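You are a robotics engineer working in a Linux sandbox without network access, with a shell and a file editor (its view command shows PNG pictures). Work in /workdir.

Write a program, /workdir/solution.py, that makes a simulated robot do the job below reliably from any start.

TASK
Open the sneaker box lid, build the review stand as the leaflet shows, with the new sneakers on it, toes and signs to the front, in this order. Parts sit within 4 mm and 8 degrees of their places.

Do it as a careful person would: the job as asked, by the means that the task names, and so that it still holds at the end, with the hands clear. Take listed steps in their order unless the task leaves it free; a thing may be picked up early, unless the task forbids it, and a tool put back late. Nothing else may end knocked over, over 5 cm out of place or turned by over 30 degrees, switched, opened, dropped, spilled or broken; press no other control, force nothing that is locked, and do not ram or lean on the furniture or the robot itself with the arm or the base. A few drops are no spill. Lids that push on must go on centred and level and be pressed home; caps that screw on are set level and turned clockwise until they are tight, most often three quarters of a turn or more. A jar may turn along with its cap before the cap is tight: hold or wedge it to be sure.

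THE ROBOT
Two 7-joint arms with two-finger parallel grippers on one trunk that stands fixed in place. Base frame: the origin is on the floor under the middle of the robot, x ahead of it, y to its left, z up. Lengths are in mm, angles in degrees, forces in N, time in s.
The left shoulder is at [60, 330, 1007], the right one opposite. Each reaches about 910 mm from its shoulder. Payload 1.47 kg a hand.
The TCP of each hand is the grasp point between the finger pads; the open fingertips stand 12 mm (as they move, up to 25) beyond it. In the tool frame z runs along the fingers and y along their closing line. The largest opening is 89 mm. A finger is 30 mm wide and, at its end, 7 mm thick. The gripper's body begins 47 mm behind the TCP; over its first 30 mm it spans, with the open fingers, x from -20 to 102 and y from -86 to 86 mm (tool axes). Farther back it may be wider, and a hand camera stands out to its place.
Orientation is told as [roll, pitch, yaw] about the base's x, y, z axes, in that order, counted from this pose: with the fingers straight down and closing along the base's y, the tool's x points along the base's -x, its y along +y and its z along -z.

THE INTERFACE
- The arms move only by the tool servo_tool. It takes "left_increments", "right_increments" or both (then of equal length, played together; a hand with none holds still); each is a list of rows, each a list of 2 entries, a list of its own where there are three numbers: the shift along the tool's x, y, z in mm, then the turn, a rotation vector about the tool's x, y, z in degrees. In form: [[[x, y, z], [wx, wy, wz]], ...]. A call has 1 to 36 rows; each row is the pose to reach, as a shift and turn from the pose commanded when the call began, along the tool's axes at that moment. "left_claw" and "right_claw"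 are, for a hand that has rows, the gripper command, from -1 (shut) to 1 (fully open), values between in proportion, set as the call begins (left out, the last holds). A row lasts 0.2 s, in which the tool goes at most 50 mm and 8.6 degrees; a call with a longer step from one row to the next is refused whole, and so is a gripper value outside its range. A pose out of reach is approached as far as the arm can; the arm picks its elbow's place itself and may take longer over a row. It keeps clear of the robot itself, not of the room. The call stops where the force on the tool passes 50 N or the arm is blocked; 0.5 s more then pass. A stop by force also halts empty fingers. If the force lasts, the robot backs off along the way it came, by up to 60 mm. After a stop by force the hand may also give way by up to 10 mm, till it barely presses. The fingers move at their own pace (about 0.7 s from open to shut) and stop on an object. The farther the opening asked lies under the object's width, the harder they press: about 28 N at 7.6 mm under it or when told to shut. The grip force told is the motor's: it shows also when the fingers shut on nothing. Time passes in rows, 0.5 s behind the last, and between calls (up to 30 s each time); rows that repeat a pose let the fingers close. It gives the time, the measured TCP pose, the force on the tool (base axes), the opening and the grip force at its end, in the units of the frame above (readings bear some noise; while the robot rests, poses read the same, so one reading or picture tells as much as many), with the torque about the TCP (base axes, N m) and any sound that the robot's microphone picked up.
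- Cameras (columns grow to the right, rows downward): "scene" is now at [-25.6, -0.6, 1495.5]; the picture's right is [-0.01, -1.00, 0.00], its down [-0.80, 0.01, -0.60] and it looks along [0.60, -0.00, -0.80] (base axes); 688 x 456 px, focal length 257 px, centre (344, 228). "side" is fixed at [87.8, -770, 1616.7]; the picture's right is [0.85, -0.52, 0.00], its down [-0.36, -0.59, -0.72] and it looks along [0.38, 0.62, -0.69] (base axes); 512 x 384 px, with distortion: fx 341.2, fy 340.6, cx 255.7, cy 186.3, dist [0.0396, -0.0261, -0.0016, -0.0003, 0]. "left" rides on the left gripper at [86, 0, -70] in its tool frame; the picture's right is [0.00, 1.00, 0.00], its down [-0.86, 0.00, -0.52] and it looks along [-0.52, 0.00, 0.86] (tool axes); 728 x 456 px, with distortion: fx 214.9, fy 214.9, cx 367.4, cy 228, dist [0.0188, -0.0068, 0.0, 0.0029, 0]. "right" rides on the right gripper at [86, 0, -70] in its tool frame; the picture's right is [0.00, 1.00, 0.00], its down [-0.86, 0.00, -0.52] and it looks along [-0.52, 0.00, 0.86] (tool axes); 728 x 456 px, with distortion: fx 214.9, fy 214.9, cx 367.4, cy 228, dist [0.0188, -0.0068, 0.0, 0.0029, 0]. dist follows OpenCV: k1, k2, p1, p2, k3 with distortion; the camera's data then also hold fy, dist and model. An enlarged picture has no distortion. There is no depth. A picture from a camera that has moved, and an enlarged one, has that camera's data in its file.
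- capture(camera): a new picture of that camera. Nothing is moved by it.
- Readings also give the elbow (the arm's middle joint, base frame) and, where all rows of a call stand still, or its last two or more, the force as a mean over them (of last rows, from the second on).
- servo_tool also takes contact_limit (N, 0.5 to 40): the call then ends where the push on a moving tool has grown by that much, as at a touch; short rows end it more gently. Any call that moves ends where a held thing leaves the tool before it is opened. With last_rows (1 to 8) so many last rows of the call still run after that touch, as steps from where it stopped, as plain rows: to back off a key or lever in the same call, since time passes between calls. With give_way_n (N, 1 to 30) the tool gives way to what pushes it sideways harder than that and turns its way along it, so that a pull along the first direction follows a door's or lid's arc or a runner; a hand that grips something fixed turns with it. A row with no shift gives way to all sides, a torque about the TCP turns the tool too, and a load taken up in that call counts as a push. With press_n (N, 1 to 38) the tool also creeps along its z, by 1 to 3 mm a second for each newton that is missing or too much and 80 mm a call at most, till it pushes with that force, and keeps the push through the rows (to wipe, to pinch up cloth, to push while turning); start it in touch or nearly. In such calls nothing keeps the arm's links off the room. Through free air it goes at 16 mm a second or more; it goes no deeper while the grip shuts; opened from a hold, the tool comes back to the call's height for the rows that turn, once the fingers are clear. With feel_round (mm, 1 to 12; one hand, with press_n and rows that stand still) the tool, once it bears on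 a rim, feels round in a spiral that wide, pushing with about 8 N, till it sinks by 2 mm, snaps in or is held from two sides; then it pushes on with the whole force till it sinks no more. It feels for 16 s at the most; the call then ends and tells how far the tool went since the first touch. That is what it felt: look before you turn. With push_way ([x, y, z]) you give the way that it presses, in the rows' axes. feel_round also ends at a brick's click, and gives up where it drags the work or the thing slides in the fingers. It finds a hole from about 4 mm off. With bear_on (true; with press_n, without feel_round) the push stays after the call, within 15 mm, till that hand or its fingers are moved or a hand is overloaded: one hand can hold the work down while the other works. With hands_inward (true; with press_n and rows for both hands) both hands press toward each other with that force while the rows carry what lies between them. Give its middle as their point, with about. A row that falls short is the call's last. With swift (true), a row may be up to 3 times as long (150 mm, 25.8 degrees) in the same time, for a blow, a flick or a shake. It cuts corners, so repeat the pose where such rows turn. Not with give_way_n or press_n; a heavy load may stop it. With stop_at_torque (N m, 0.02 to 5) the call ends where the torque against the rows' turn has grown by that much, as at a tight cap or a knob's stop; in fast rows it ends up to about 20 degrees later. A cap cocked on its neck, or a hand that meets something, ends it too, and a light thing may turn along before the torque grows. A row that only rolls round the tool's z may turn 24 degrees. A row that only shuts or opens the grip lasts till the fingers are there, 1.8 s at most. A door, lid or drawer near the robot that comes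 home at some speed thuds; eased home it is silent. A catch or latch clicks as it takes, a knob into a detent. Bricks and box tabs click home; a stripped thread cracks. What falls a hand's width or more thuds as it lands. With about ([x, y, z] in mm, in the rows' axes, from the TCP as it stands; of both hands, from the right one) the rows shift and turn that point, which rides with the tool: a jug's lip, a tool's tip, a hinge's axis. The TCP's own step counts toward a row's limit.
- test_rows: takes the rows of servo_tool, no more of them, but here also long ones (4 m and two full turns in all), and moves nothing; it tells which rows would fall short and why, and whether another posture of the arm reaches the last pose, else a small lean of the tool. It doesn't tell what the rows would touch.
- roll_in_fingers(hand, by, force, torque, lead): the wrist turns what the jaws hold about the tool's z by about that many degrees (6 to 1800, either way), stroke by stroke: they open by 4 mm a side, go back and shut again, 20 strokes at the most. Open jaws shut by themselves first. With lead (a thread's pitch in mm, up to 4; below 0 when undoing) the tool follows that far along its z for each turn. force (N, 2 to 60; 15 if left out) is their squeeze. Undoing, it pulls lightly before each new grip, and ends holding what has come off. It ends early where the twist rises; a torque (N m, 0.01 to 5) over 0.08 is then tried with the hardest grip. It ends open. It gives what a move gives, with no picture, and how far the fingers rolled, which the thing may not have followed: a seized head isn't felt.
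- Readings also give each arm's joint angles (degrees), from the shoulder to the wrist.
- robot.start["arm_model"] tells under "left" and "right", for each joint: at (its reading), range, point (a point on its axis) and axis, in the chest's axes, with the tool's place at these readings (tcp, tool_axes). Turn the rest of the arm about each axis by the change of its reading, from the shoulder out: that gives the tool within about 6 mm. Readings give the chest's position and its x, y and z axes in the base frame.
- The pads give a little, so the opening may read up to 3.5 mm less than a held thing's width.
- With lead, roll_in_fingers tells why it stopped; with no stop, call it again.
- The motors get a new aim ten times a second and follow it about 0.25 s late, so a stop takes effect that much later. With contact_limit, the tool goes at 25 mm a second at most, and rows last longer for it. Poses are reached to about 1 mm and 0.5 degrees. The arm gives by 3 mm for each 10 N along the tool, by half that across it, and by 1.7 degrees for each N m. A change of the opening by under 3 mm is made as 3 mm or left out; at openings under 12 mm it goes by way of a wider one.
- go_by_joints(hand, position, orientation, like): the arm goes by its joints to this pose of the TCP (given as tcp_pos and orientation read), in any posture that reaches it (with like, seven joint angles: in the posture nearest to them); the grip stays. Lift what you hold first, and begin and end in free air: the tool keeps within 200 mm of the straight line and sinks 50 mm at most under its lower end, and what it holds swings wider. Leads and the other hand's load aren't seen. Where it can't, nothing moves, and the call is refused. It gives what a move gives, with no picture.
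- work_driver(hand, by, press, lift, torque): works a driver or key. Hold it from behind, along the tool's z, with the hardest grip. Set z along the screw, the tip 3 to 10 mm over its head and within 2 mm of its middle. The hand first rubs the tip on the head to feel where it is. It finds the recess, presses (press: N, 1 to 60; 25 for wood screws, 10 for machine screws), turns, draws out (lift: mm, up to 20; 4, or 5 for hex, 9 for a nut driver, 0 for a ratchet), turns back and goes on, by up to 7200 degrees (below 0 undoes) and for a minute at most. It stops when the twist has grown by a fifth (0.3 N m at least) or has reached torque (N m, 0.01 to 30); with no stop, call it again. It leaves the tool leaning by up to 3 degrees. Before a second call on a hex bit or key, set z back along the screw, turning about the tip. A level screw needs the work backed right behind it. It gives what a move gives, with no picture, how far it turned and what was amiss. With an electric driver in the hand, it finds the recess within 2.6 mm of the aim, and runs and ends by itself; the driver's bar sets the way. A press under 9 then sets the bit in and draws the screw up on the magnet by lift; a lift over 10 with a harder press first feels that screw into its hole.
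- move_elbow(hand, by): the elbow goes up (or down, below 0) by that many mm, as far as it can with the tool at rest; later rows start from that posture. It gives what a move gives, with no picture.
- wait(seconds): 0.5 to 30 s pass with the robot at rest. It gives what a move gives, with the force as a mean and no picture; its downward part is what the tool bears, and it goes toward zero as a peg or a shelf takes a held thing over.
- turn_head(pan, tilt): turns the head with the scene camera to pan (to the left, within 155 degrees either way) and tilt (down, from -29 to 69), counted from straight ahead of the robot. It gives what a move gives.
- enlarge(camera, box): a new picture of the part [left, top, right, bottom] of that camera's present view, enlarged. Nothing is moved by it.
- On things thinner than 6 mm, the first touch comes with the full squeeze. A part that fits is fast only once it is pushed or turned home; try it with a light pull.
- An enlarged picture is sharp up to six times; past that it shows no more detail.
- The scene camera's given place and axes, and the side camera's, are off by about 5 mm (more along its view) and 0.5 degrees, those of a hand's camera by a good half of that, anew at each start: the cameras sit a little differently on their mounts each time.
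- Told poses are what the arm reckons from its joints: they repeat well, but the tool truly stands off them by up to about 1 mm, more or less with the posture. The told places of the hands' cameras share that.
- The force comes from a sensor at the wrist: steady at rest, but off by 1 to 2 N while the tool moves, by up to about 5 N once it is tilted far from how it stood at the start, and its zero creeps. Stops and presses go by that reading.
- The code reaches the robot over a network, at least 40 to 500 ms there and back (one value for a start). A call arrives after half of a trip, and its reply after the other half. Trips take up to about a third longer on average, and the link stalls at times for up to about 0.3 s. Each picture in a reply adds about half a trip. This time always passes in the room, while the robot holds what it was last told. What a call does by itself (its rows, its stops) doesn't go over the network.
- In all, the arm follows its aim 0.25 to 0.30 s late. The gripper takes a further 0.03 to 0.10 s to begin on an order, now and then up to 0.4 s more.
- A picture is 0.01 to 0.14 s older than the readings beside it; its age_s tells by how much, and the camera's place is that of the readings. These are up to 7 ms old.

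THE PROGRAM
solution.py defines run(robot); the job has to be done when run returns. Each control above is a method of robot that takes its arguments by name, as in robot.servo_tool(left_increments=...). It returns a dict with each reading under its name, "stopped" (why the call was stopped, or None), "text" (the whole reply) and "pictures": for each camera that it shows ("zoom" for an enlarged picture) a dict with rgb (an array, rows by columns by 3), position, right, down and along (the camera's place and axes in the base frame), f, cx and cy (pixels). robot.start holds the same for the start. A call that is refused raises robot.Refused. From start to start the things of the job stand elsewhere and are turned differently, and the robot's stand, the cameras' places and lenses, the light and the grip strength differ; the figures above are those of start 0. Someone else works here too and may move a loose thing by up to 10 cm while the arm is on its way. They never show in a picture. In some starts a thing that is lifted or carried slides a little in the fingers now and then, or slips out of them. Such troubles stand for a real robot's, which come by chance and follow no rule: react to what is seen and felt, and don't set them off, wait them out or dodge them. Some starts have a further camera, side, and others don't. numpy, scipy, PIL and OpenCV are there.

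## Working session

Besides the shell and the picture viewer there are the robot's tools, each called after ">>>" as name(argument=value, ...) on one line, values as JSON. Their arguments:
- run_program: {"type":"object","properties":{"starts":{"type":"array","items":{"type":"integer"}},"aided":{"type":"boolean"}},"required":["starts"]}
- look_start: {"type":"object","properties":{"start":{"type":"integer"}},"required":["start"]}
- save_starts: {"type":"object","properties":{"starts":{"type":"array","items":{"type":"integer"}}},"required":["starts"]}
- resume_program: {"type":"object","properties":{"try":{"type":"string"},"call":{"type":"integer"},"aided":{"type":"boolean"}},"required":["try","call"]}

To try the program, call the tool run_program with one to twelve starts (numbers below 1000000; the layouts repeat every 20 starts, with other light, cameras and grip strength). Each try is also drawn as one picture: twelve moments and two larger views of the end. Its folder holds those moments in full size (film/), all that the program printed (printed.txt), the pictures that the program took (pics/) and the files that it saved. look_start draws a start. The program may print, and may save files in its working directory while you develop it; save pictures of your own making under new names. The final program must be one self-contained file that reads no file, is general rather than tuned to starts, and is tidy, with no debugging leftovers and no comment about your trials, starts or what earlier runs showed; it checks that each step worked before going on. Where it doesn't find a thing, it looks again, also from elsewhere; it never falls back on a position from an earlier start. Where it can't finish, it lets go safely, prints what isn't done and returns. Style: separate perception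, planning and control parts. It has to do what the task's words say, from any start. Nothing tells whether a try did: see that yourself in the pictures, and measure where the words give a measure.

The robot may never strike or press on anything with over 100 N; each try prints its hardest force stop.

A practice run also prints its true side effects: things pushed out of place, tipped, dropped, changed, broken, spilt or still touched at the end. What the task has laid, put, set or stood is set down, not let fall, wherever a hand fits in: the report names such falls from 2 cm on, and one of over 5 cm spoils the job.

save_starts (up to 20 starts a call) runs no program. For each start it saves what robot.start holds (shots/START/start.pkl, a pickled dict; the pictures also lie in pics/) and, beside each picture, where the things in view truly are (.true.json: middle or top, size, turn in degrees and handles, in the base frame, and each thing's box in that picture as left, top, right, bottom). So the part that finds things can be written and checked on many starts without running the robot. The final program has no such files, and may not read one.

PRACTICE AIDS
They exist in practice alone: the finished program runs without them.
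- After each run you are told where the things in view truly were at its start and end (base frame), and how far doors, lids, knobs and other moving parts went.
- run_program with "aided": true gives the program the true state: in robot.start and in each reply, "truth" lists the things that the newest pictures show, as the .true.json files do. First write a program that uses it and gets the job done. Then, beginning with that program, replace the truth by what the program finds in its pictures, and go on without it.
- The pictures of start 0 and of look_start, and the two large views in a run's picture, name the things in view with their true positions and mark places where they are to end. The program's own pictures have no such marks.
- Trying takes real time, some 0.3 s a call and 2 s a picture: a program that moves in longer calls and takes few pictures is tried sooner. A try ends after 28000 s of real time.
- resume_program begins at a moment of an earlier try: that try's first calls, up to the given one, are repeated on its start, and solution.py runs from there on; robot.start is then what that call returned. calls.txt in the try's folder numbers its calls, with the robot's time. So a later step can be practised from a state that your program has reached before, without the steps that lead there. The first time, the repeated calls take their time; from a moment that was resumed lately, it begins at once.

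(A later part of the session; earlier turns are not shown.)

View /workdir/runs/021_start2/film.png

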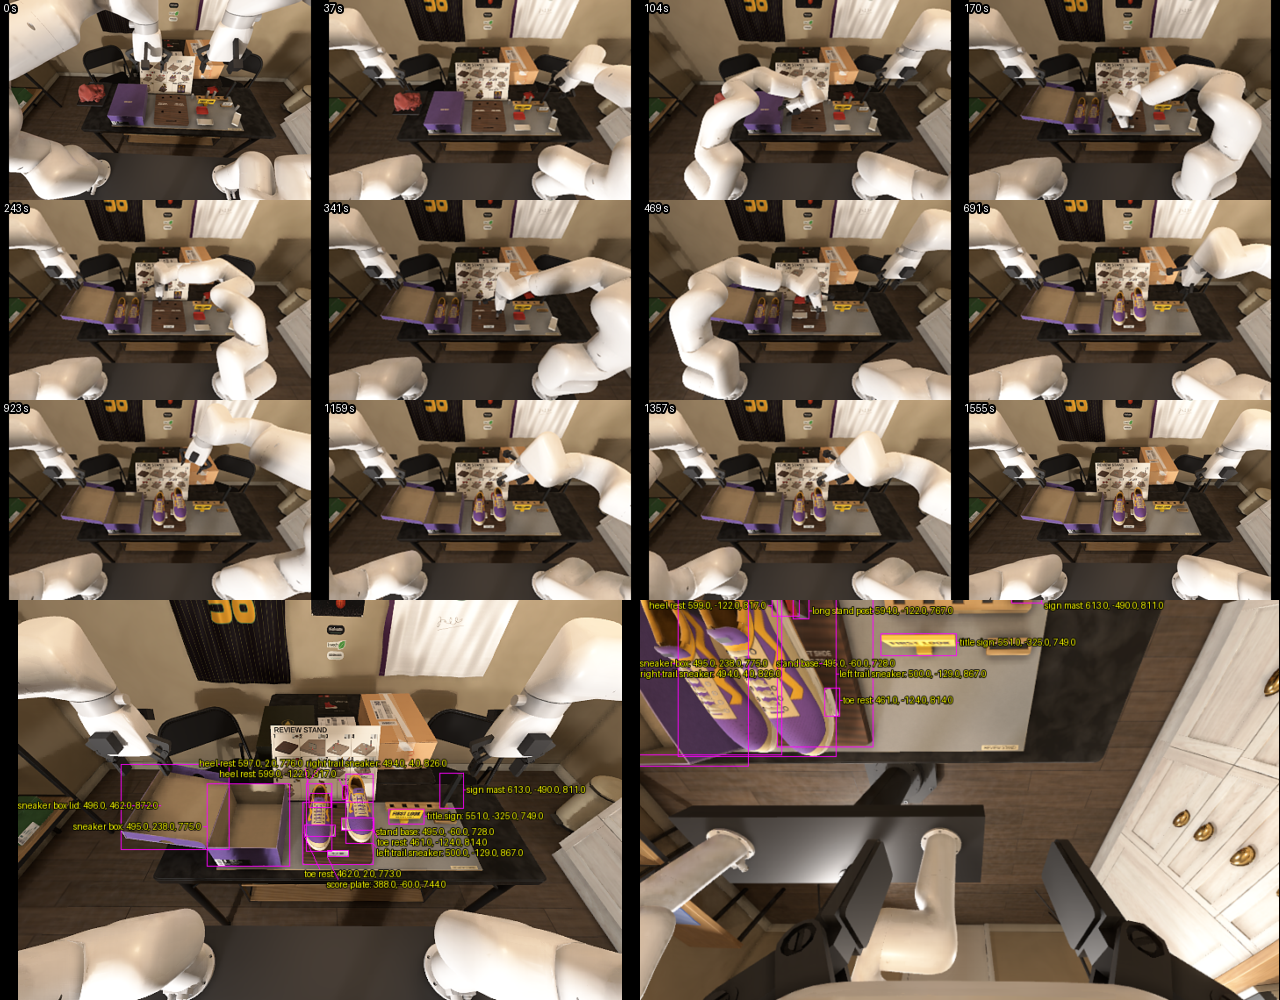

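```bash
cd /workdir && ls && wc -l src/*.py
```

```text
b.sh
b2.sh
b3.sh
dev.py
ed.py
exp
meas.py
mont.py
pics
runs
shots
show_truth.py
solution.py
src
start0
t1.py
t10.py
t10b.py
t11.py
t12.py
t13.py
t14.py
t15.py
t16.py
t17.py
t18.py
t19.py
t2.py
t20.py
t21.py
t3.py
t4.py
t5.py
t6.py
t7.py
t8.py
t9.py
  239 src/a_geometry.py
  240 src/b_models.py
  181 src/c_vision.py
  236 src/d_search.py
   32 src/e_eyes.py
  352 src/f_planning.py
  173 src/g_control.py
  371 src/h_job.py
 1824 total
```

```bash
cd /workdir && grep -v "fits\|  add" runs/021_start2/log.txt | sed -n '100,200p' | cut -c1-220
```

```text
  372 #208   hold [207, 208] 0.74 n348 [-0.6  0.6 -0.1] [-0.  -0.5 -0.1] was ERR[-0.2  0.4  0. ] yaw0 tilt 0.1/0 now ERR[-0.9 -0.2  0.1] yaw0 tilt 0.4/0
  379 #211     servo_tool stopped in row 13 (right hand): the force on the tool changed by as much as was asked; the commanded pose now   
  379 #211     down  [0.8 0.5 0.7] [-0.4  0.   0.5]
  379 #211   let_down True [0.8 0.5 0.7] 80.1
  382 #215   track base [214] True 0.74 n238 [0.5 0.1] ERR[-0.8 -0.4  0. ] yaw0 tilt 0.0/0
  382 #215   CHECK right heel rest True 0.82 n473 [ 1.1  0.3 -0.2] [ 0.1 -0.8 -0.4] ERR[-0.8 -0.4  0.3] yaw-0 tilt 0.8/0
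  382 #215 == done: place the right heel rest
  382 #215 MOVE ('heel rest', 'right', 3, 'direct', 'tilt 0>0 w80 at [ 480.6 -284.8  735.5] margin 2.5')
  386 #218   track heel rest [218] True 0.82 n213 [1.2 0.1] ERR[-1.6 -0.1  0.5] yaw0 tilt 0.0/0
  392 #221   pinch 80.1 [ 0.6 -0.1 -0.1] [  4.  17.   2. 140.  -2.  24.   7.]
  398 #226   track base [225] True 0.66 n164 [0.9 0.2] ERR[-0.9  0.5  0. ] yaw-0 tilt 0.0/0
  398 #226   hold [225, 226] 0.75 n332 [ 0.5  0.4 -0.8] [-0.1 -0.2 -0. ] was ERR[-0.9  0.4 -0.3] yaw0 tilt 0.4/0 now ERR[-0.4  0.   0.5] yaw0 tilt 0.1/0
  405 #229     servo_tool stopped in row 13 (right hand): the force on the tool changed by as much as was asked; the commanded pose now   
  405 #229     down  [0.6 0.6 0.7] [0.  0.1 1.3]
  405 #229   let_down True [0.6 0.6 0.7] 80.1
  408 #233   track base [232] True 0.74 n222 [0.4 0.1] ERR[-1.2  0.3  0. ] yaw0 tilt 0.0/0
  408 #233   CHECK left heel rest True 0.80 n477 [0.2 0.3 0.4] [-0.   0.6 -0.4] ERR[-0.9  0.4 -0.1] yaw-0 tilt 0.6/0
  408 #233 == done: place the left heel rest
  408 #233 MOVE ('toe rest', 'right', 5, 'direct', 'tilt 0>0 w42 at [ 420.5 -512.9  732.5] margin 2.5')
  413 #236   track toe rest [236] True 0.73 n185 [0.4 0.3] ERR[ 1.2 -0.8  0.5] yaw-0 tilt 0.0/0
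  419 #239   pinch 41.7 [-0.2 -0.2  0.6] [-12.  14. -13. 143.   8.  24.  -2.]
  429 #246   track base [245] True 0.76 n164 [1.5 0.1] ERR[0.3 0.1 0. ] yaw0 tilt 0.0/0
  429 #246   hold [245, 246] 0.78 n301 [-1.2 -0.1  2.4] [-0.   0.6 -0. ] was ERR[-1.2 -1.6  4. ] yaw-0 tilt 0.0/1 now ERR[-1.1 -0.6  1.6] yaw0 tilt 0.6/1
  434 #248     servo_tool stopped in row 13 (right hand): the force on the tool changed by as much as was asked; the commanded pose now   
  434 #248     down  [-0.4  0.4  1.3] [-0.1 -0.1  0.8]
  434 #248   let_down True [-0.4  0.4  1.3] 42.0
  438 #252   track base [251] True 0.83 n137 [0.8 0.1] ERR[-0.4  0.6  0. ] yaw0 tilt 0.0/0
  438 #252   CHECK right toe rest True 0.81 n393 [-0.3 -0.3  2. ] [-0.4  1.2 -0.1] ERR[-1.5 -0.2  2.5] yaw0 tilt 1.3/0
  438 #252 == done: place the right toe rest
  438 #252 MOVE ('toe rest', 'left', 10, 'direct', 'tilt 0>0 w42 at [ 388.8 -290.3  732.5] margin 2.5')
  449 #258 == trying to place the left toe rest: the left hand finds no way
  449 #258 MOVE ('toe rest', 'left', 10, 'direct', 'tilt 15>15 w42 at [ 388.8 -290.3  732.5] margin 2.5')
  456 #262   track toe rest [262] True 0.81 n182 [1.6 0.3] ERR[ 0.4 -0.2  0.5] yaw0 tilt 0.0/0
  463 #266   pinch 42.0 [ 0.1 -0.1  0.6] [ 42.  55.  25.  80. -21.  37. -20.]
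  469 #271   track base [270] True 0.66 n165 [1.6 0.3] ERR[ 0.9 -0.4  0. ] yaw0 tilt 0.0/0
  469 #271   hold [270, 271] 0.68 n325 [-0.7 -0.2  0. ] [-0.  1. -0.] was ERR[ 0.2 -0.5  0.2] yaw0 tilt 0.1/0 now ERR[ 0.4 -0.2  0.1] yaw0 tilt 1.0/0
  476 #274     servo_tool stopped in row 13 (left hand): the force on the tool changed by as much as was asked; the commanded pose now l  
  476 #274     down  [ 0.3 -0.9  0.6] [-0.3 -0.3  1.1]
  476 #274   let_down True [ 0.3 -0.9  0.6] 42.0
  480 #278   track base [277] True 0.79 n182 [0.6 0.3] ERR[0.6 0.1 0. ] yaw0 tilt 0.0/0
  480 #278   CHECK left toe rest True 0.75 n401 [-0.3 -0.4  0.2] [0.3 0.9 0.3] ERR[-0.   0.9 -0.3] yaw1 tilt 0.6/1
  480 #278 == done: place the left toe rest
  480 #278 MOVE ('sneaker', 'left', 12, 'direct', 'tilt 6>5 w8 at [495.6 288.1 764. ] margin 2.5')
  485 #282   track sneaker [282] True 0.66 n124 [0.7 0.1] ERR[ 1.3 -1.1  0. ] yaw0 tilt 0.0/0 right
  492 #286   pinch 7.1 [ 0.6  0.1 -0.5] [ -5.  23.  11. 121.   2.  35.   9.]
  499 #291   track base [290] True 0.71 n131 [1.5 0.5] ERR[ 1.8 -0.8  0. ] yaw1 tilt 0.0/0
  499 #291   hold [290, 291] 0.51 n182 [ 0.1 -0.4  1.1] [-1.   2.6 -2.4] was ERR[1.6 2.3 3.1] yaw-1 tilt 0.2/3 right now ERR[ 1.4 -0.7 -1.1] yaw2 tilt 2.3/3 right
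  507 #296     down  [ 0.1  0.8 -1.4] [-0.4 -0.3  2.2]
  507 #296   let_down True [ 0.1  0.8 -1.4] 7.1
  511 #300   track base [299] True 0.76 n181 [0.2 0.9] ERR[ 1.8 -0.6  0. ] yaw0 tilt 0.0/0
  511 #300   CHECK right sneaker True 0.79 n280 [-1.6  1.6 -0.2] [-0.6  1.1 -2.4] ERR[ 0.  -0.6 -0.1] yaw0 tilt 0.0/0 right
  511 #300 == done: place the right sneaker
  511 #300 MOVE ('sneaker', 'right', 12, 'direct', 'tilt 16>16 w8 at [495.6 186.1 764. ] margin 2.5')
  523 #306   track sneaker [306] True 0.75 n121 [2.5 0.4] ERR[-1.9 -0.8  0. ] yaw-0 tilt 0.0/0 left 
  529 #310   pinch 7.7 [ 0.5  0.3 -0.3] [ 43.  58.  10.  63. -24.  48.  68.]
  537 #316   track base [315] True 0.54 n35 [2.2 1.7] ERR[-0.3 -0.4  0. ] yaw-0 tilt 0.0/0
  537 #316   hold [315, 316] 0.62 n140 [-5.3 -1.6  2.4] [ 5.8 -7.9  3.1] was ERR[-0.5 -1.2 -0.9] yaw1 tilt 0.3/1 left  now ERR[-7.6  4.5  2.1] yaw0 tilt 10.0/1 left 
  540 #320   track base [319] True 0.52 n49 [0.9 2.7] ERR[-1.2 -0.3  0. ] yaw0 tilt 0.0/0
  540 #320   hold [319, 320] 0.62 n130 [ 0.1  0.1 -0.7] [ 1.1 -1.1 -0. ] was ERR[-4.6 -1.6 -0.7] yaw-0 tilt 0.2/1 left  now ERR[-5.2 -1.7  1. ] yaw0 tilt 1.5/1 left 
  544 #322     servo_tool stopped in row 6 (right hand): the force on the tool changed by as much as was asked; the commanded pose now l  
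  548 #325     down  [ 0.4  1.  -2.1] [0.5 1.8 5.5]
  548 #325   let_down True [ 0.4  1.  -2.1] 7.7
  553 #329   track base [328] True 0.62 n49 [0.4 4.6] ERR[-0.8 -0.4  0.1] yaw0 tilt 0.0/0
  553 #329   CHECK left sneaker False 0.42 n220 [ 1.2  4.  -2.3] [-0.5  0.8 -5.6] ERR[-3.2  7.8 -4.9] yaw-5 tilt 0.0/9 left 
  553 #329 MOVE ('sneaker', 'right', 0, 'direct', 'tilt 0>0 w8 at [ 494.8 -117.2  867.1] margin 2.5')
  557 #333   track sneaker [333] True 0.56 n126 [8.5 8.8] ERR[ 2.1  2.7 -3.6] yaw-2 tilt 0.0/9 left 
  557 #333 MOVE ('sneaker', 'right', 0, 'direct', 'tilt 0>0 w8 at [ 500.1 -122.2  869.9] margin 2.5')
  560 #336   track sneaker [336] True 0.56 n124 [ 2.5 12.9] ERR[ 4.9  1.5 -1.7] yaw-1 tilt 0.0/9 left 
  560 #336 MOVE ('sneaker', 'right', 0, 'direct', 'tilt 0>0 w8 at [ 503.5 -121.8  874.5] margin 2.5')
  562 #339   track sneaker [339] True 0.57 n127 [ 9.9 17. ] ERR[13.7  3.7  4.6] yaw-2 tilt 0.0/10 left 
  562 #339 MOVE ('sneaker', 'right', 0, 'direct', 'tilt 0>0 w8 at [ 513.7 -121.6  897.4] margin 2.5')
  566 #343   track sneaker [343] True 0.46 n145 [13.4  0. ] ERR[19.   9.7 -9.3] yaw-1 tilt 0.0/11 left 
  566 #343 MOVE None
  735 #385 MOVE None
  771 #389     go_by_joints None  
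  927 #431 MOVE None
  963 #435     go_by_joints None  
 1129 #480 MOVE None
 1163 #483     go_by_joints None  
 1188 #495 MOVE None
 1357 #536 MOVE None
 1393 #540     go_by_joints None  
 1436 #557     go_by_joints None  
 1519 #583 MOVE None
 1519 #583 == given up: could not place the left sneaker
 1555 #587     go_by_joints None  
 1555 #587 == not done: ['left sneaker', 'mast', 'title sign']
```

```bash
cd /workdir && cat src/a_geometry.py src/b_models.py
```

```text
"""Open a sneaker box, build the review stand of the leaflet and put the sneakers on it.

Parts of this file: geometry, models of the things, perception, planning, control, the job.
Lengths are in mm and angles in degrees; a pose is a 4 x 4 matrix in the robot's base frame.
"""
import collections
import functools
import itertools

import cv2
import numpy as np
from scipy.spatial import ConvexHull
from scipy.spatial.transform import Rotation

# ======================================================================================
# Geometry
# ======================================================================================

EX, EY, EZ = np.eye(3)


def turn(vector):
    """Rotation matrix of a rotation vector."""
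    return cv2.Rodrigues(np.radians(np.asarray(vector, float)))[0]


def turn_vector(matrix):
    return Rotation.from_matrix(matrix[:3, :3]).as_rotvec(degrees=True)


def rx(angle):
    return turn([angle, 0, 0])


def ry(angle):
    return turn([0, angle, 0])


def rz(angle):
    return turn([0, 0, angle])


def pose(position=(0, 0, 0), rotation=None):
    result = np.eye(4)
    result[:3, 3] = position
    if rotation is not None:
        result[:3, :3] = rotation
    return result


def inverse(frame):
    return pose(-frame[:3, :3].T @ frame[:3, 3], frame[:3, :3].T)


def apply(frame, points):
    return np.asarray(points, float) @ frame[:3, :3].T + frame[:3, 3]


def shifted(frame, shift):
    return pose(frame[:3, 3] + shift, frame[:3, :3])


def raised(frame, height):
    return shifted(frame, height * EZ)


def turned(frame, rotation, about):
    """The pose after a rotation, given in base axes, about a point."""
    return pose(about + rotation @ (frame[:3, 3] - about), rotation @ frame[:3, :3])


def apart(first, second):
    """Distance and angle between two poses."""
    cosine = (np.sum(first[:3, :3] * second[:3, :3]) - 1) / 2
    return np.linalg.norm(first[:3, 3] - second[:3, 3]), np.degrees(np.arccos(np.clip(cosine, -1, 1)))


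def between(first, second, share):
    twist = turn_vector(first[:3, :3].T @ second[:3, :3])
    return pose(first[:3, 3] + share * (second[:3, 3] - first[:3, 3]), first[:3, :3] @ turn(share * twist))


def evenly(corners, step, angle=8.0):
    """Poses after the first corner, through the others, at most a step and an angle apart."""
    path = []
    for start, end in zip(corners, corners[1:]):
        distance, twist = apart(start, end)
        if distance > 0.01 or twist > 0.01:
            count = int(np.ceil(max(distance / step, twist / angle)))
            path += [between(start, end, k / count) for k in range(1, count + 1)]
    return path or [corners[-1]]


def swept(points, frames):
    return np.vstack([apply(frame, points) for frame in frames])


def wrap(angle):
    return (angle + 180) % 360 - 180


def heading(frame):
    return np.degrees(np.arctan2(frame[1, 0], frame[0, 0]))


def lean(frame):
    return np.degrees(np.arccos(np.clip(frame[2, 2], -1, 1)))


def unit(vectors):
    vectors = np.asarray(vectors, float)
    return vectors / np.maximum(np.linalg.norm(vectors, axis=-1, keepdims=True), 1e-9)


def grid(*axes):
    return np.stack(np.meshgrid(*axes, indexing="ij"), -1).reshape(-1, len(axes)).astype(float)


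def along(corners, step):
    """Points and directions at even steps along a line of straight pieces."""
    corners = np.asarray(corners, float)
    points, ways = [], []
    for start, end in zip(corners, corners[1:]):
        count = max(1, round(np.linalg.norm(end - start) / step))
        points.append(start + np.outer((np.arange(count) + 0.5) / count, end - start))
        ways.append(np.tile(unit(end - start), (count, 1)))
    return np.vstack(points), np.vstack(ways)


class Solid:
    """A convex body, given by its corners."""

    def __init__(self, corners):
        self.corners = np.asarray(corners, float)
        planes = ConvexHull(self.corners).equations
        planes = planes[np.unique(planes.round(4) + 0.0, axis=0, return_index=True)[1]]
        self.normals, self.offsets = planes[:, :3], planes[:, 3]

    def distance(self, points):
        """Below zero inside; outside never more than the true distance."""
        return (points @ self.normals.T + self.offsets).max(-1)

    def blocks(self, eye, points, margin):
        """Which points the body, grown by the margin, hides from the eye."""
        start = self.normals @ eye + self.offsets - margin
        slope = (points - eye) @ self.normals.T
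        slope[np.abs(slope) < 1e-9] = 1e-9
        crossing = -start / slope
        enters = np.where(slope < 0, crossing, 0).max(1)
        leaves = np.where(slope > 0, crossing, 1).min(1)
        return np.maximum(enters, 0) < np.minimum(leaves, 1)

    def edges(self):
        on_face = np.abs(self.corners @ self.normals.T + self.offsets) < 1e-3
        pairs = itertools.combinations(range(len(self.corners)), 2)
        return [self.corners[[i, j]] for i, j in pairs if (on_face[i] & on_face[j]).sum() >= 2]

    def surface(self, step):
        """Points on the corners, edges and faces, about a step apart."""
        lattice = grid(*(np.arange(low, high + step, step) for low, high in
                         zip(self.corners.min(0), self.corners.max(0))))
        depths = lattice @ self.normals.T + self.offsets
        lattice -= depths.max(1, keepdims=True) * self.normals[depths.argmax(1)]
        on_faces = lattice[(np.abs(depths.max(1)) <= step / 2) & (self.distance(lattice) < 0.01)]
        return np.vstack([self.corners, on_faces] + [along(ends, step)[0] for ends in self.edges()])


def block(xs, ys, zs):
    return Solid(grid(xs, ys, zs))


def stack(*layers):
    """A solid through centred rectangles, each given as half x, half y and height."""
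    return Solid(np.vstack([grid((-x, x), (-y, y), (z,)) for x, y, z in layers]))


def rectangle(x, y, half_x, half_y, z):
    return [(x + i * half_x, y + j * half_y, z) for i, j in ((1, 1), (-1, 1), (-1, -1), (1, -1), (1, 1))]


def rounded(half_x, half_y, radius, z):
    line = [(i * (half_x - radius) + radius * np.cos(a), j * (half_y - radius) + radius * np.sin(a), z)
            for k, (i, j) in enumerate(((1, 1), (-1, 1), (-1, -1), (1, -1)))
            for a in np.radians(90 * k + np.array([0, 30, 60, 90]))]
    return line + line[:1]


def mirrored(half):
    """A line, or a set of corners, continued on the other side of y = 0."""
    return [(x, -y, z) for x, y, z in half[::-1]] + list(half[half[0][1] == 0:])


class Shape:
    """Solids, and the lines that a picture shows of them, as points with directions.

    Lines still count as seen when they lie as deep in the solids as sunk tells.
    """

    def __init__(self, solids, step=3.0, lines=None, sunk=0.25):
        self.solids, self.sunk = solids, sunk
        self.corners = np.vstack([solid.corners for solid in solids])
        self.low, self.high = self.corners.min(0), self.corners.max(0)
        self.middle = (self.low + self.high) / 2
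        self.radius = np.linalg.norm(self.corners - self.middle, axis=1).max()
        samples = self.own_edges(step) if lines is None else [along(line, step) for line in lines]
        self.points, self.ways = (np.vstack([np.zeros((0, 3))] + [sample[k] for sample in samples]) for k in (0, 1))

    def own_edges(self, step):
        """The solids' edges, without seams that lie inside the shape or flat on it."""
        ring = np.radians(np.arange(7.5, 360, 15))
        samples = []
        for ends in (ends for solid in self.solids for ends in solid.edges()):
            if np.linalg.norm(ends[1] - ends[0]) < 4:
                continue
            points, ways = along(ends, step)
            across = np.linalg.svd(ways[:1])[2][1:]
            probes = points[:, None] + 0.3 * np.c_[np.cos(ring), np.sin(ring)] @ across
            inside = (self.distance(probes) < 0).sum(1)
            keep = (np.abs(inside - 12) > 1) & (inside < 22)
            samples.append((points[keep], ways[keep]))
        return samples

    def distance(self, points):
        return np.min([solid.distance(points) for solid in self.solids], axis=0)

    def blocks(self, eye, points, margin):
        return np.any([solid.blocks(eye, points, margin) for solid in self.solids], axis=0)

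    def seen_from(self, eye, points=None):
        return ~self.blocks(eye, self.points if points is None else points, -self.sunk)


def joined(members):
    """One shape out of several, each given with its pose."""
    whole = Shape([Solid(apply(frame, solid.corners)) for shape, frame in members for solid in shape.solids],
                  lines=[], sunk=max(shape.sunk for shape, _ in members))
    whole.points = np.vstack([apply(frame, shape.points) for shape, frame in members])
    whole.ways = np.vstack([shape.ways @ frame[:3, :3].T for shape, frame in members])
    return whole


# ======================================================================================
# Models: the hand, the fixtures and the parts
# ======================================================================================

FULL_GAP = 88.8
CAMERA, SIGHT = np.array([86.0, 0, -70]), ry(-19) @ EZ  # in the tool's frame; the sight passes the fingers


def fingertip(gap):
    """How far beyond the TCP the fingertips stand at this opening."""
    return np.sqrt(55 ** 2 - (gap / 2 - 9) ** 2) - 30.04


@functools.cache
def hand_shape(gap):
    """The gripper with its camera and wrist, in the tool's frame; the fingers come first."""
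    inner, tip = gap / 2, fingertip(gap)
    swing = np.radians(40.15) - np.arcsin((inner - 9) / 55)
    knuckle = (35 + 51 * np.cos(swing) - 20 * np.sin(swing), -91 + 51 * np.sin(swing) + 20 * np.cos(swing))
    finger = [(inner, tip), (inner + 7, tip), (inner + 13, tip - 9), (inner + 15, tip - 47), (inner, tip - 42)]
    links = [(inner + 2, tip - 45), (inner + 15, tip - 42), (inner + 32, tip - 58), knuckle, (40, -98), (10, -78)]
    solids = [Solid([(x, side * y, z) for y, z in outline for x in (-half, half)])
              for outline, half in ((finger, 15.5), (links, 9)) for side in (1, -1)]
    bracket = np.vstack([grid((30, 44), (-7, 7), (-128, -116)), grid((80, 95), (-7, 7), (-95, -85))])
    solids += [stack((21, 35, -45), (22, 49, -55), (36, 50, -134), (40, 40, -160)),
               block((-54, -30), (-16, 16), (-117, -77)), block((73, 108), (-13, 13), (-97, -60)),
               Solid(bracket), Solid(rounded(45, 45, 44, -150) + rounded(45, 45, 44, -290))]
    return Shape(solids, lines=[])


@functools.cache
def hand_points(gap):
    solids = hand_shape(gap).solids
    return np.vstack([solid.surface(step) for solid, step in zip(solids, [7, 7] + [12] * 6 + [18])])


class Grip:
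    """A way to hold a part: a point between the pads, the closing line, the width there, how far
    behind the fingertips the point may lie, and how much this grip is disliked. A grip that
    reaches into a hollow has one way in, given as a turn about the closing line."""

    def __init__(self, point, axis, width, depths, dislike=0.0, way_in=None):
        self.point, self.axis = np.array(point, float), np.array(axis, float)
        self.width, self.depths, self.dislike, self.way_in = width, depths, dislike, way_in


class Kind:
    """A sort of thing. Twins are poses that are the same to the job; likes have the same outline
    but show the ink, a patch of print, elsewhere."""

    def __init__(self, name, shape, colours=(), twins=(), grips=(), likes=(), ink=None):
        self.name, self.shape, self.colours, self.grips, self.ink = name, shape, colours, grips, ink
        self.twins, self.likes = [np.eye(4), *twins], [np.eye(4), *likes]

    def skin(self):
        return np.vstack([solid.surface(max(8, self.shape.radius / 12)) for solid in self.shape.solids])

    def steady(self):
        """The ways that it lies safely on a level top, as poses over the origin."""
        filling = grid(*(np.linspace(low, high, 42)[1::2] for low, high in zip(self.shape.low, self.shape.high)))
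        centre = filling[self.shape.distance(filling) < 0].mean(0)
        hull, ups = Solid(self.shape.corners), []
        for normal in hull.normals[np.argsort(hull.normals[:, 2])]:
            sideways = np.linalg.svd(normal[None])[2][1:]
            pulls = normal + 0.12 * np.vstack([sideways, -sideways])
            falls = -(hull.normals @ centre + hull.offsets) / np.maximum(pulls @ hull.normals.T, 1e-9)
            known = any((twin[:3, :3] @ up) @ normal < -0.99 for twin in self.twins for up in ups)
            if np.all(hull.normals[falls.argmin(1)] @ normal > 0.999) and not known:
                ups.append(-normal)
        return [self.lying(up) for up in ups]

    def rests(self):
        """The poses in which it may be found, upright first."""
        return [np.eye(4)] + [rest for rest in self.steady if lean(rest) > 1]

    def lying(self, up):
        if up[2] > 0.999:
            return np.eye(4)
        rotation = Rotation.align_vectors([EZ], [up])[0].as_matrix()
        return pose((*-(rotation @ self.shape.middle)[:2], -(self.shape.corners @ up).min()), rotation)


class Thing:
    """A thing in its pose, with the things that move along with it."""

    def __init__(self, kind, frame):
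        self.kind, self.frame, self.riders = kind, frame, []

    def move(self, frame):
        change = frame @ inverse(self.frame)
        for thing in [self] + self.riders:
            thing.frame = change @ thing.frame

    @property
    def middle(self):
        return apply(self.frame, self.kind.shape.middle)

    @property
    def corners(self):
        return apply(self.frame, self.kind.shape.corners)


def distances(points, things, enough):
    """How far each point is from the nearest thing, up to what is enough."""
    result, low, high = np.full(len(points), float(enough)), points.min(0) - enough, points.max(0) + enough
    for thing in things:
        shape, corners = thing.kind.shape, thing.corners
        if np.all(corners.min(0) < high) and np.all(corners.max(0) > low):
            local = apply(inverse(thing.frame), points)
            near = ((local > shape.low - enough) & (local < shape.high + enough)).all(1)
            if near.any():
                result[near] = np.minimum(result[near], shape.distance(local[near]))
    return result


def clearance(points, things, enough=25.0):
    return distances(points, things, enough).min()


def bar(name, length, colour, heights):
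    ends = stack((6.5, 6.5, 0), (8, 8, 1.5), (8, 8, length - 1.5), (6.5, 6.5, length))
    quarters = [pose(rotation=rz(angle)) for angle in (0, 90, 180, 270)]
    twins = quarters[1:] + [quarter @ pose((0, 0, length), rx(180)) for quarter in quarters]
    grips = [Grip((0, 0, z), axis, 16, (7, 13, 20), dislike) for axis in (EX, EY)
             for height, dislike in heights for z in {height, length - height}]
    return Kind(name, Shape([ends], 2.5 if length < 100 else 4), [colour], twins, grips)


def lips(front, back, outer):
    """The two raised sides of a rest."""
    return [Solid([(x, side * y, z) for xs, ys, z in (((front, back), (outer - 4, outer), 25),
                                                       ((front + 3, back - 3), (outer - 1.6, outer), 33))
                   for x in xs for y in ys]) for side in (1, -1)]


SOCKET = block((-14, 14), (-14, 14), (0, 18))
HALF_TURN = pose(rotation=rz(180))

SHORT_POST = bar("short post", 50, "metal", [(45, 2), (41, 0), (36, 0)])
LONG_POST = bar("long post", 90, "metal", [(76, 0), (62, 0)])
MAST = bar("mast", 190, "black", [(170, 3), (150, 0), (120, 0)])
PLATE = Kind("score plate", Shape([block((-2.4, 2.4), (-34.8, 34.8), (0, 44))], 2.5),
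             ["white"], likes=[HALF_TURN, pose((0, 0, 44), rx(180)), pose((0, 0, 44), ry(180))],
             ink=grid([-2.6], range(-18, 19), range(25, 37, 2)),
             grips=[Grip((0, y, 38), EX, 5, (8, 12), abs(y)) for y in (0, -7, 7)] + [Grip((0, 0, 36), EY, 70, (6, 11), 15)])
TOE_REST = Kind("toe rest", Shape([SOCKET, block((-21, 21), (-52, 52), (18, 25))] + lips(-21, 21, 52)),
                ["white"], [HALF_TURN], [Grip((0, 0, 21.5), EX, 42, (7, 12))])
HEEL_REST = Kind("heel rest", Shape([SOCKET, block((-24, 23.5), (-40, 40), (18, 25)),
                                     block((23, 28), (-36, 36), (18, 25)), block((27, 30.5), (-36, 36), (21.6, 39))]
                                    + lips(-24, 23.5, 40)),
                 ["red"],
                 grips=[Grip((0, 0, 25), EY, 80, (8, 14)), Grip((3.25, 0, 23), EX, 54.5, (8, 13), 5)])
SIGN = Kind("title sign", Shape([block((-14, 14), (-14, 14), (0, 17)), block((-4, 4), (-60, 60), (17, 67))]),
            ["yellow"], likes=[HALF_TURN], ink=grid([-4.1], range(-48, 49, 2), range(40, 57, 2)),
            grips=[Grip((0, 0, 52), EX, 8, (10, 18))])

SHOE_SOLIDS = [[(-124, 8, 6), (-124, 8, 28), (-100, 30, 0), (-100, 30, 30), (-95, 12, 50), (-48, 43, 0), (-48, 42, 28),
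                (-55, 23, 57), (-55, 6, 66), (26, 23, 66), (26, 6, 81), (26, 35, 0), (26, 35, 28)],
               [(26, 35, 0), (26, 35, 28), (26, 24, 65), (85, 32, 0), (85, 32, 28), (80, 28, 70), (112, 21, 0),
                (112, 21, 28), (124, 6, 0), (124, 6, 28), (113, 8, 84)],
               [(26, 19, 66), (42, 19, 66), (33, 17, 87), (42, 15, 90)]]
SHOE_LINES = [[(-54.7, 0, 63.5), (-54.7, 11.6, 62), (-54.7, 22.3, 56.3), (-30, 22.3, 58), (0, 22.3, 61.6), (23, 22.5, 65.2)],
              [(113.1, 0, 83.6), (111.5, 9.6, 81.1), (105.2, 17.8, 76.8), (94.4, 24.1, 71.6), (81.2, 27.7, 68),
               (66.4, 28.2, 67.8), (54, 26.6, 68)],
              [(105, 0, 79.9), (103.1, 6.2, 77.5), (97.1, 11.8, 73.5), (88.4, 16.3, 69.8), (77.8, 18.5, 67), (64.5, 18.8, 67),
               (54, 17, 68.5)],
              [(40.6, 0, 90.5), (41, 11.9, 88.8)]]
COLLAR_GRIPS = [Grip((x, side * (34.9 - 0.15 * x), z), rz(-5.5 * side) @ rx(5.5 * side) @ EY, 8, (14,), way_in=-tilt)
                for x, z, tilt in ((66, 52, 0), (74, 56, 15), (82, 60, 30), (84, 64, 40)) for side in (1, -1)]
SHOE = Kind("sneaker", Shape([Solid(mirrored(half)) for half in SHOE_SOLIDS], 3, [mirrored(half) for half in SHOE_LINES], 7),
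            ["purple", "yellow"], grips=COLLAR_GRIPS)

BOARD_TOP, BASE_TOP, HOLE_DEPTH, SOCKET_DEPTH = 716, 24, 18, 15
HOLES = {"short": [(98, 62), (-34, 62)], "long": [(98, -62), (-34, -62)], "mast": [(108, 0)]}
SLOT = (-108, 0)


def base_lines():
    """The outline, and both rims of each opening's chamfer."""
    openings = [(*SLOT, 2.7, 35.2)] + [(*hole, 8.2, 8.2) for holes in HOLES.values() for hole in holes]
    return [rounded(130, 120, 12, BASE_TOP)] + [rectangle(x, y, half_x + wider, half_y + wider, BASE_TOP - 1.5 + wider)
                                                for x, y, half_x, half_y in openings for wider in (0, 1.5)]


BASE = Kind("base", Shape([Solid(rounded(130, 120, 12, 0) + rounded(130, 120, 12, BASE_TOP))], 4, base_lines(), 2),
            ["walnut"])
MAT = Kind("work board", Shape([block((-150, 150), (-450, 450), (-6, 0))], 8, [rectangle(0, 0, 150, 450, 0)]))
RACK_HOLES = [(118, y) for y in range(-390, -189, 50)]
RACK = Kind("rack", Shape([block((100, 136), (-415, -165), (0, 18)), block((40, 64), (-427, -343), (0, 12))], 4,
                          [rectangle(118, -290, 18, 125, 18), rectangle(52, -385, 12, 42, 12)]
                          + [rectangle(*hole, 9.4, 9.4, 18) for hole in RACK_HOLES]))
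BOARD = Kind("work board", joined([(MAT.shape, np.eye(4)), (RACK.shape, np.eye(4))]), ["grey"])
TABLE = Kind("table", Shape([block((-185, 700), (-640, 650), (-46, -6))], lines=[]))
CLUTTER = Kind("what stands behind", Shape([block((355, 700), (-640, 650), (-6, 200))], lines=[]))
LEAFLET = Kind("leaflet", Shape([Solid(mirrored([(-98, 211, 0), (-98, 211, 3), (52, 211, 262), (98, 211, 0)]))], 8,
                                [mirrored([(-98, 0, 3), (-98, 211, 3), (52, 211, 262), (52, 0, 262)])]), ["white"])
BOX = Kind("box", Shape([block((-141.5, 141.5), (-110.5, 110.5), (84, 120)), block((-138, 138), (-105.5, 110.5), (0, 85))], 6),
           ["purple"])
OPEN_BOX = Kind("open box", Shape([block((-138, 138), (-105.5, 110.5), (0, 3))]
                                  + [block((-138, 138), (y, y + 2.5), (0, 119)) for y in (-105.5, 108)]
                                  + [block((x, x + 2.5), (-105.5, 110.5), (0, 119)) for x in (-138, 135.5)], 5,
                                  [rectangle(0, 2.5, 138 - thinner, 108 - thinner, 119) for thinner in (0, 2.5)]))
HINGE, LID_OPEN, LID_GAP = np.array([0, 110.5, 120]), 165, 75
LID = Kind("lid", Shape([block((-141.5, 141.5), (-221, 0), (-3, 0)), block((-141.5, 141.5), (-221, -218), (-36, 0))]
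                        + [block((x, x + 3), (-221, 0), (-36, 0)) for x in (-141.5, 138.5)], 6,
                        [[(141.5, -10, -36), (141.5, -221, -36), (-141.5, -221, -36), (-141.5, -10, -36)]]))

FLOORS = (TABLE, MAT, BASE, OPEN_BOX)
PARTS = {SIGN: 1, HEEL_REST: 2, TOE_REST: 2, PLATE: 1, MAST: 1, LONG_POST: 2, SHORT_POST: 2}


class Step:
    """A picture of the leaflet: a part, its seat on the base, how deep it goes in, and the step that it sits on."""

    def __init__(self, name, kind, spot, height, depth, under=None):
        self.name, self.kind, self.seat, self.depth, self.under = name, kind, pose((*spot, height)), depth, under


def leaflet_steps():
    floor = BASE_TOP - HOLE_DEPTH

    def in_hole(name, kind, spot):
        return Step(name, kind, spot, floor, HOLE_DEPTH)

    def on_top(name, kind, post):
        return Step(name, kind, post.seat[:2, 3], floor + post.kind.shape.high[2] - SOCKET_DEPTH, SOCKET_DEPTH, post)

    posts = [in_hole(f"{end} {kind.name}", kind, hole) for kind, holes in ((SHORT_POST, "short"), (LONG_POST, "long"))
             for end, hole in zip(("rear", "front"), HOLES[holes])]
    heels = [on_top(f"{foot} heel rest", HEEL_REST, post) for foot, post in zip(("right", "left"), posts[0::2])]
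    toes = [on_top(f"{foot} toe rest", TOE_REST, post) for foot, post in zip(("right", "left"), posts[1::2])]
    shoes = [Step(f"{foot} sneaker", SHOE, (-1.5, heel.seat[1, 3]), heel.seat[2, 3] + 25, 14)
             for foot, heel in zip(("right", "left"), heels)]
    mast = in_hole("mast", MAST, HOLES["mast"][0])
    return [in_hole("score plate", PLATE, SLOT), *posts, *heels, *toes, *shoes, mast, on_top("title sign", SIGN, mast)]
```

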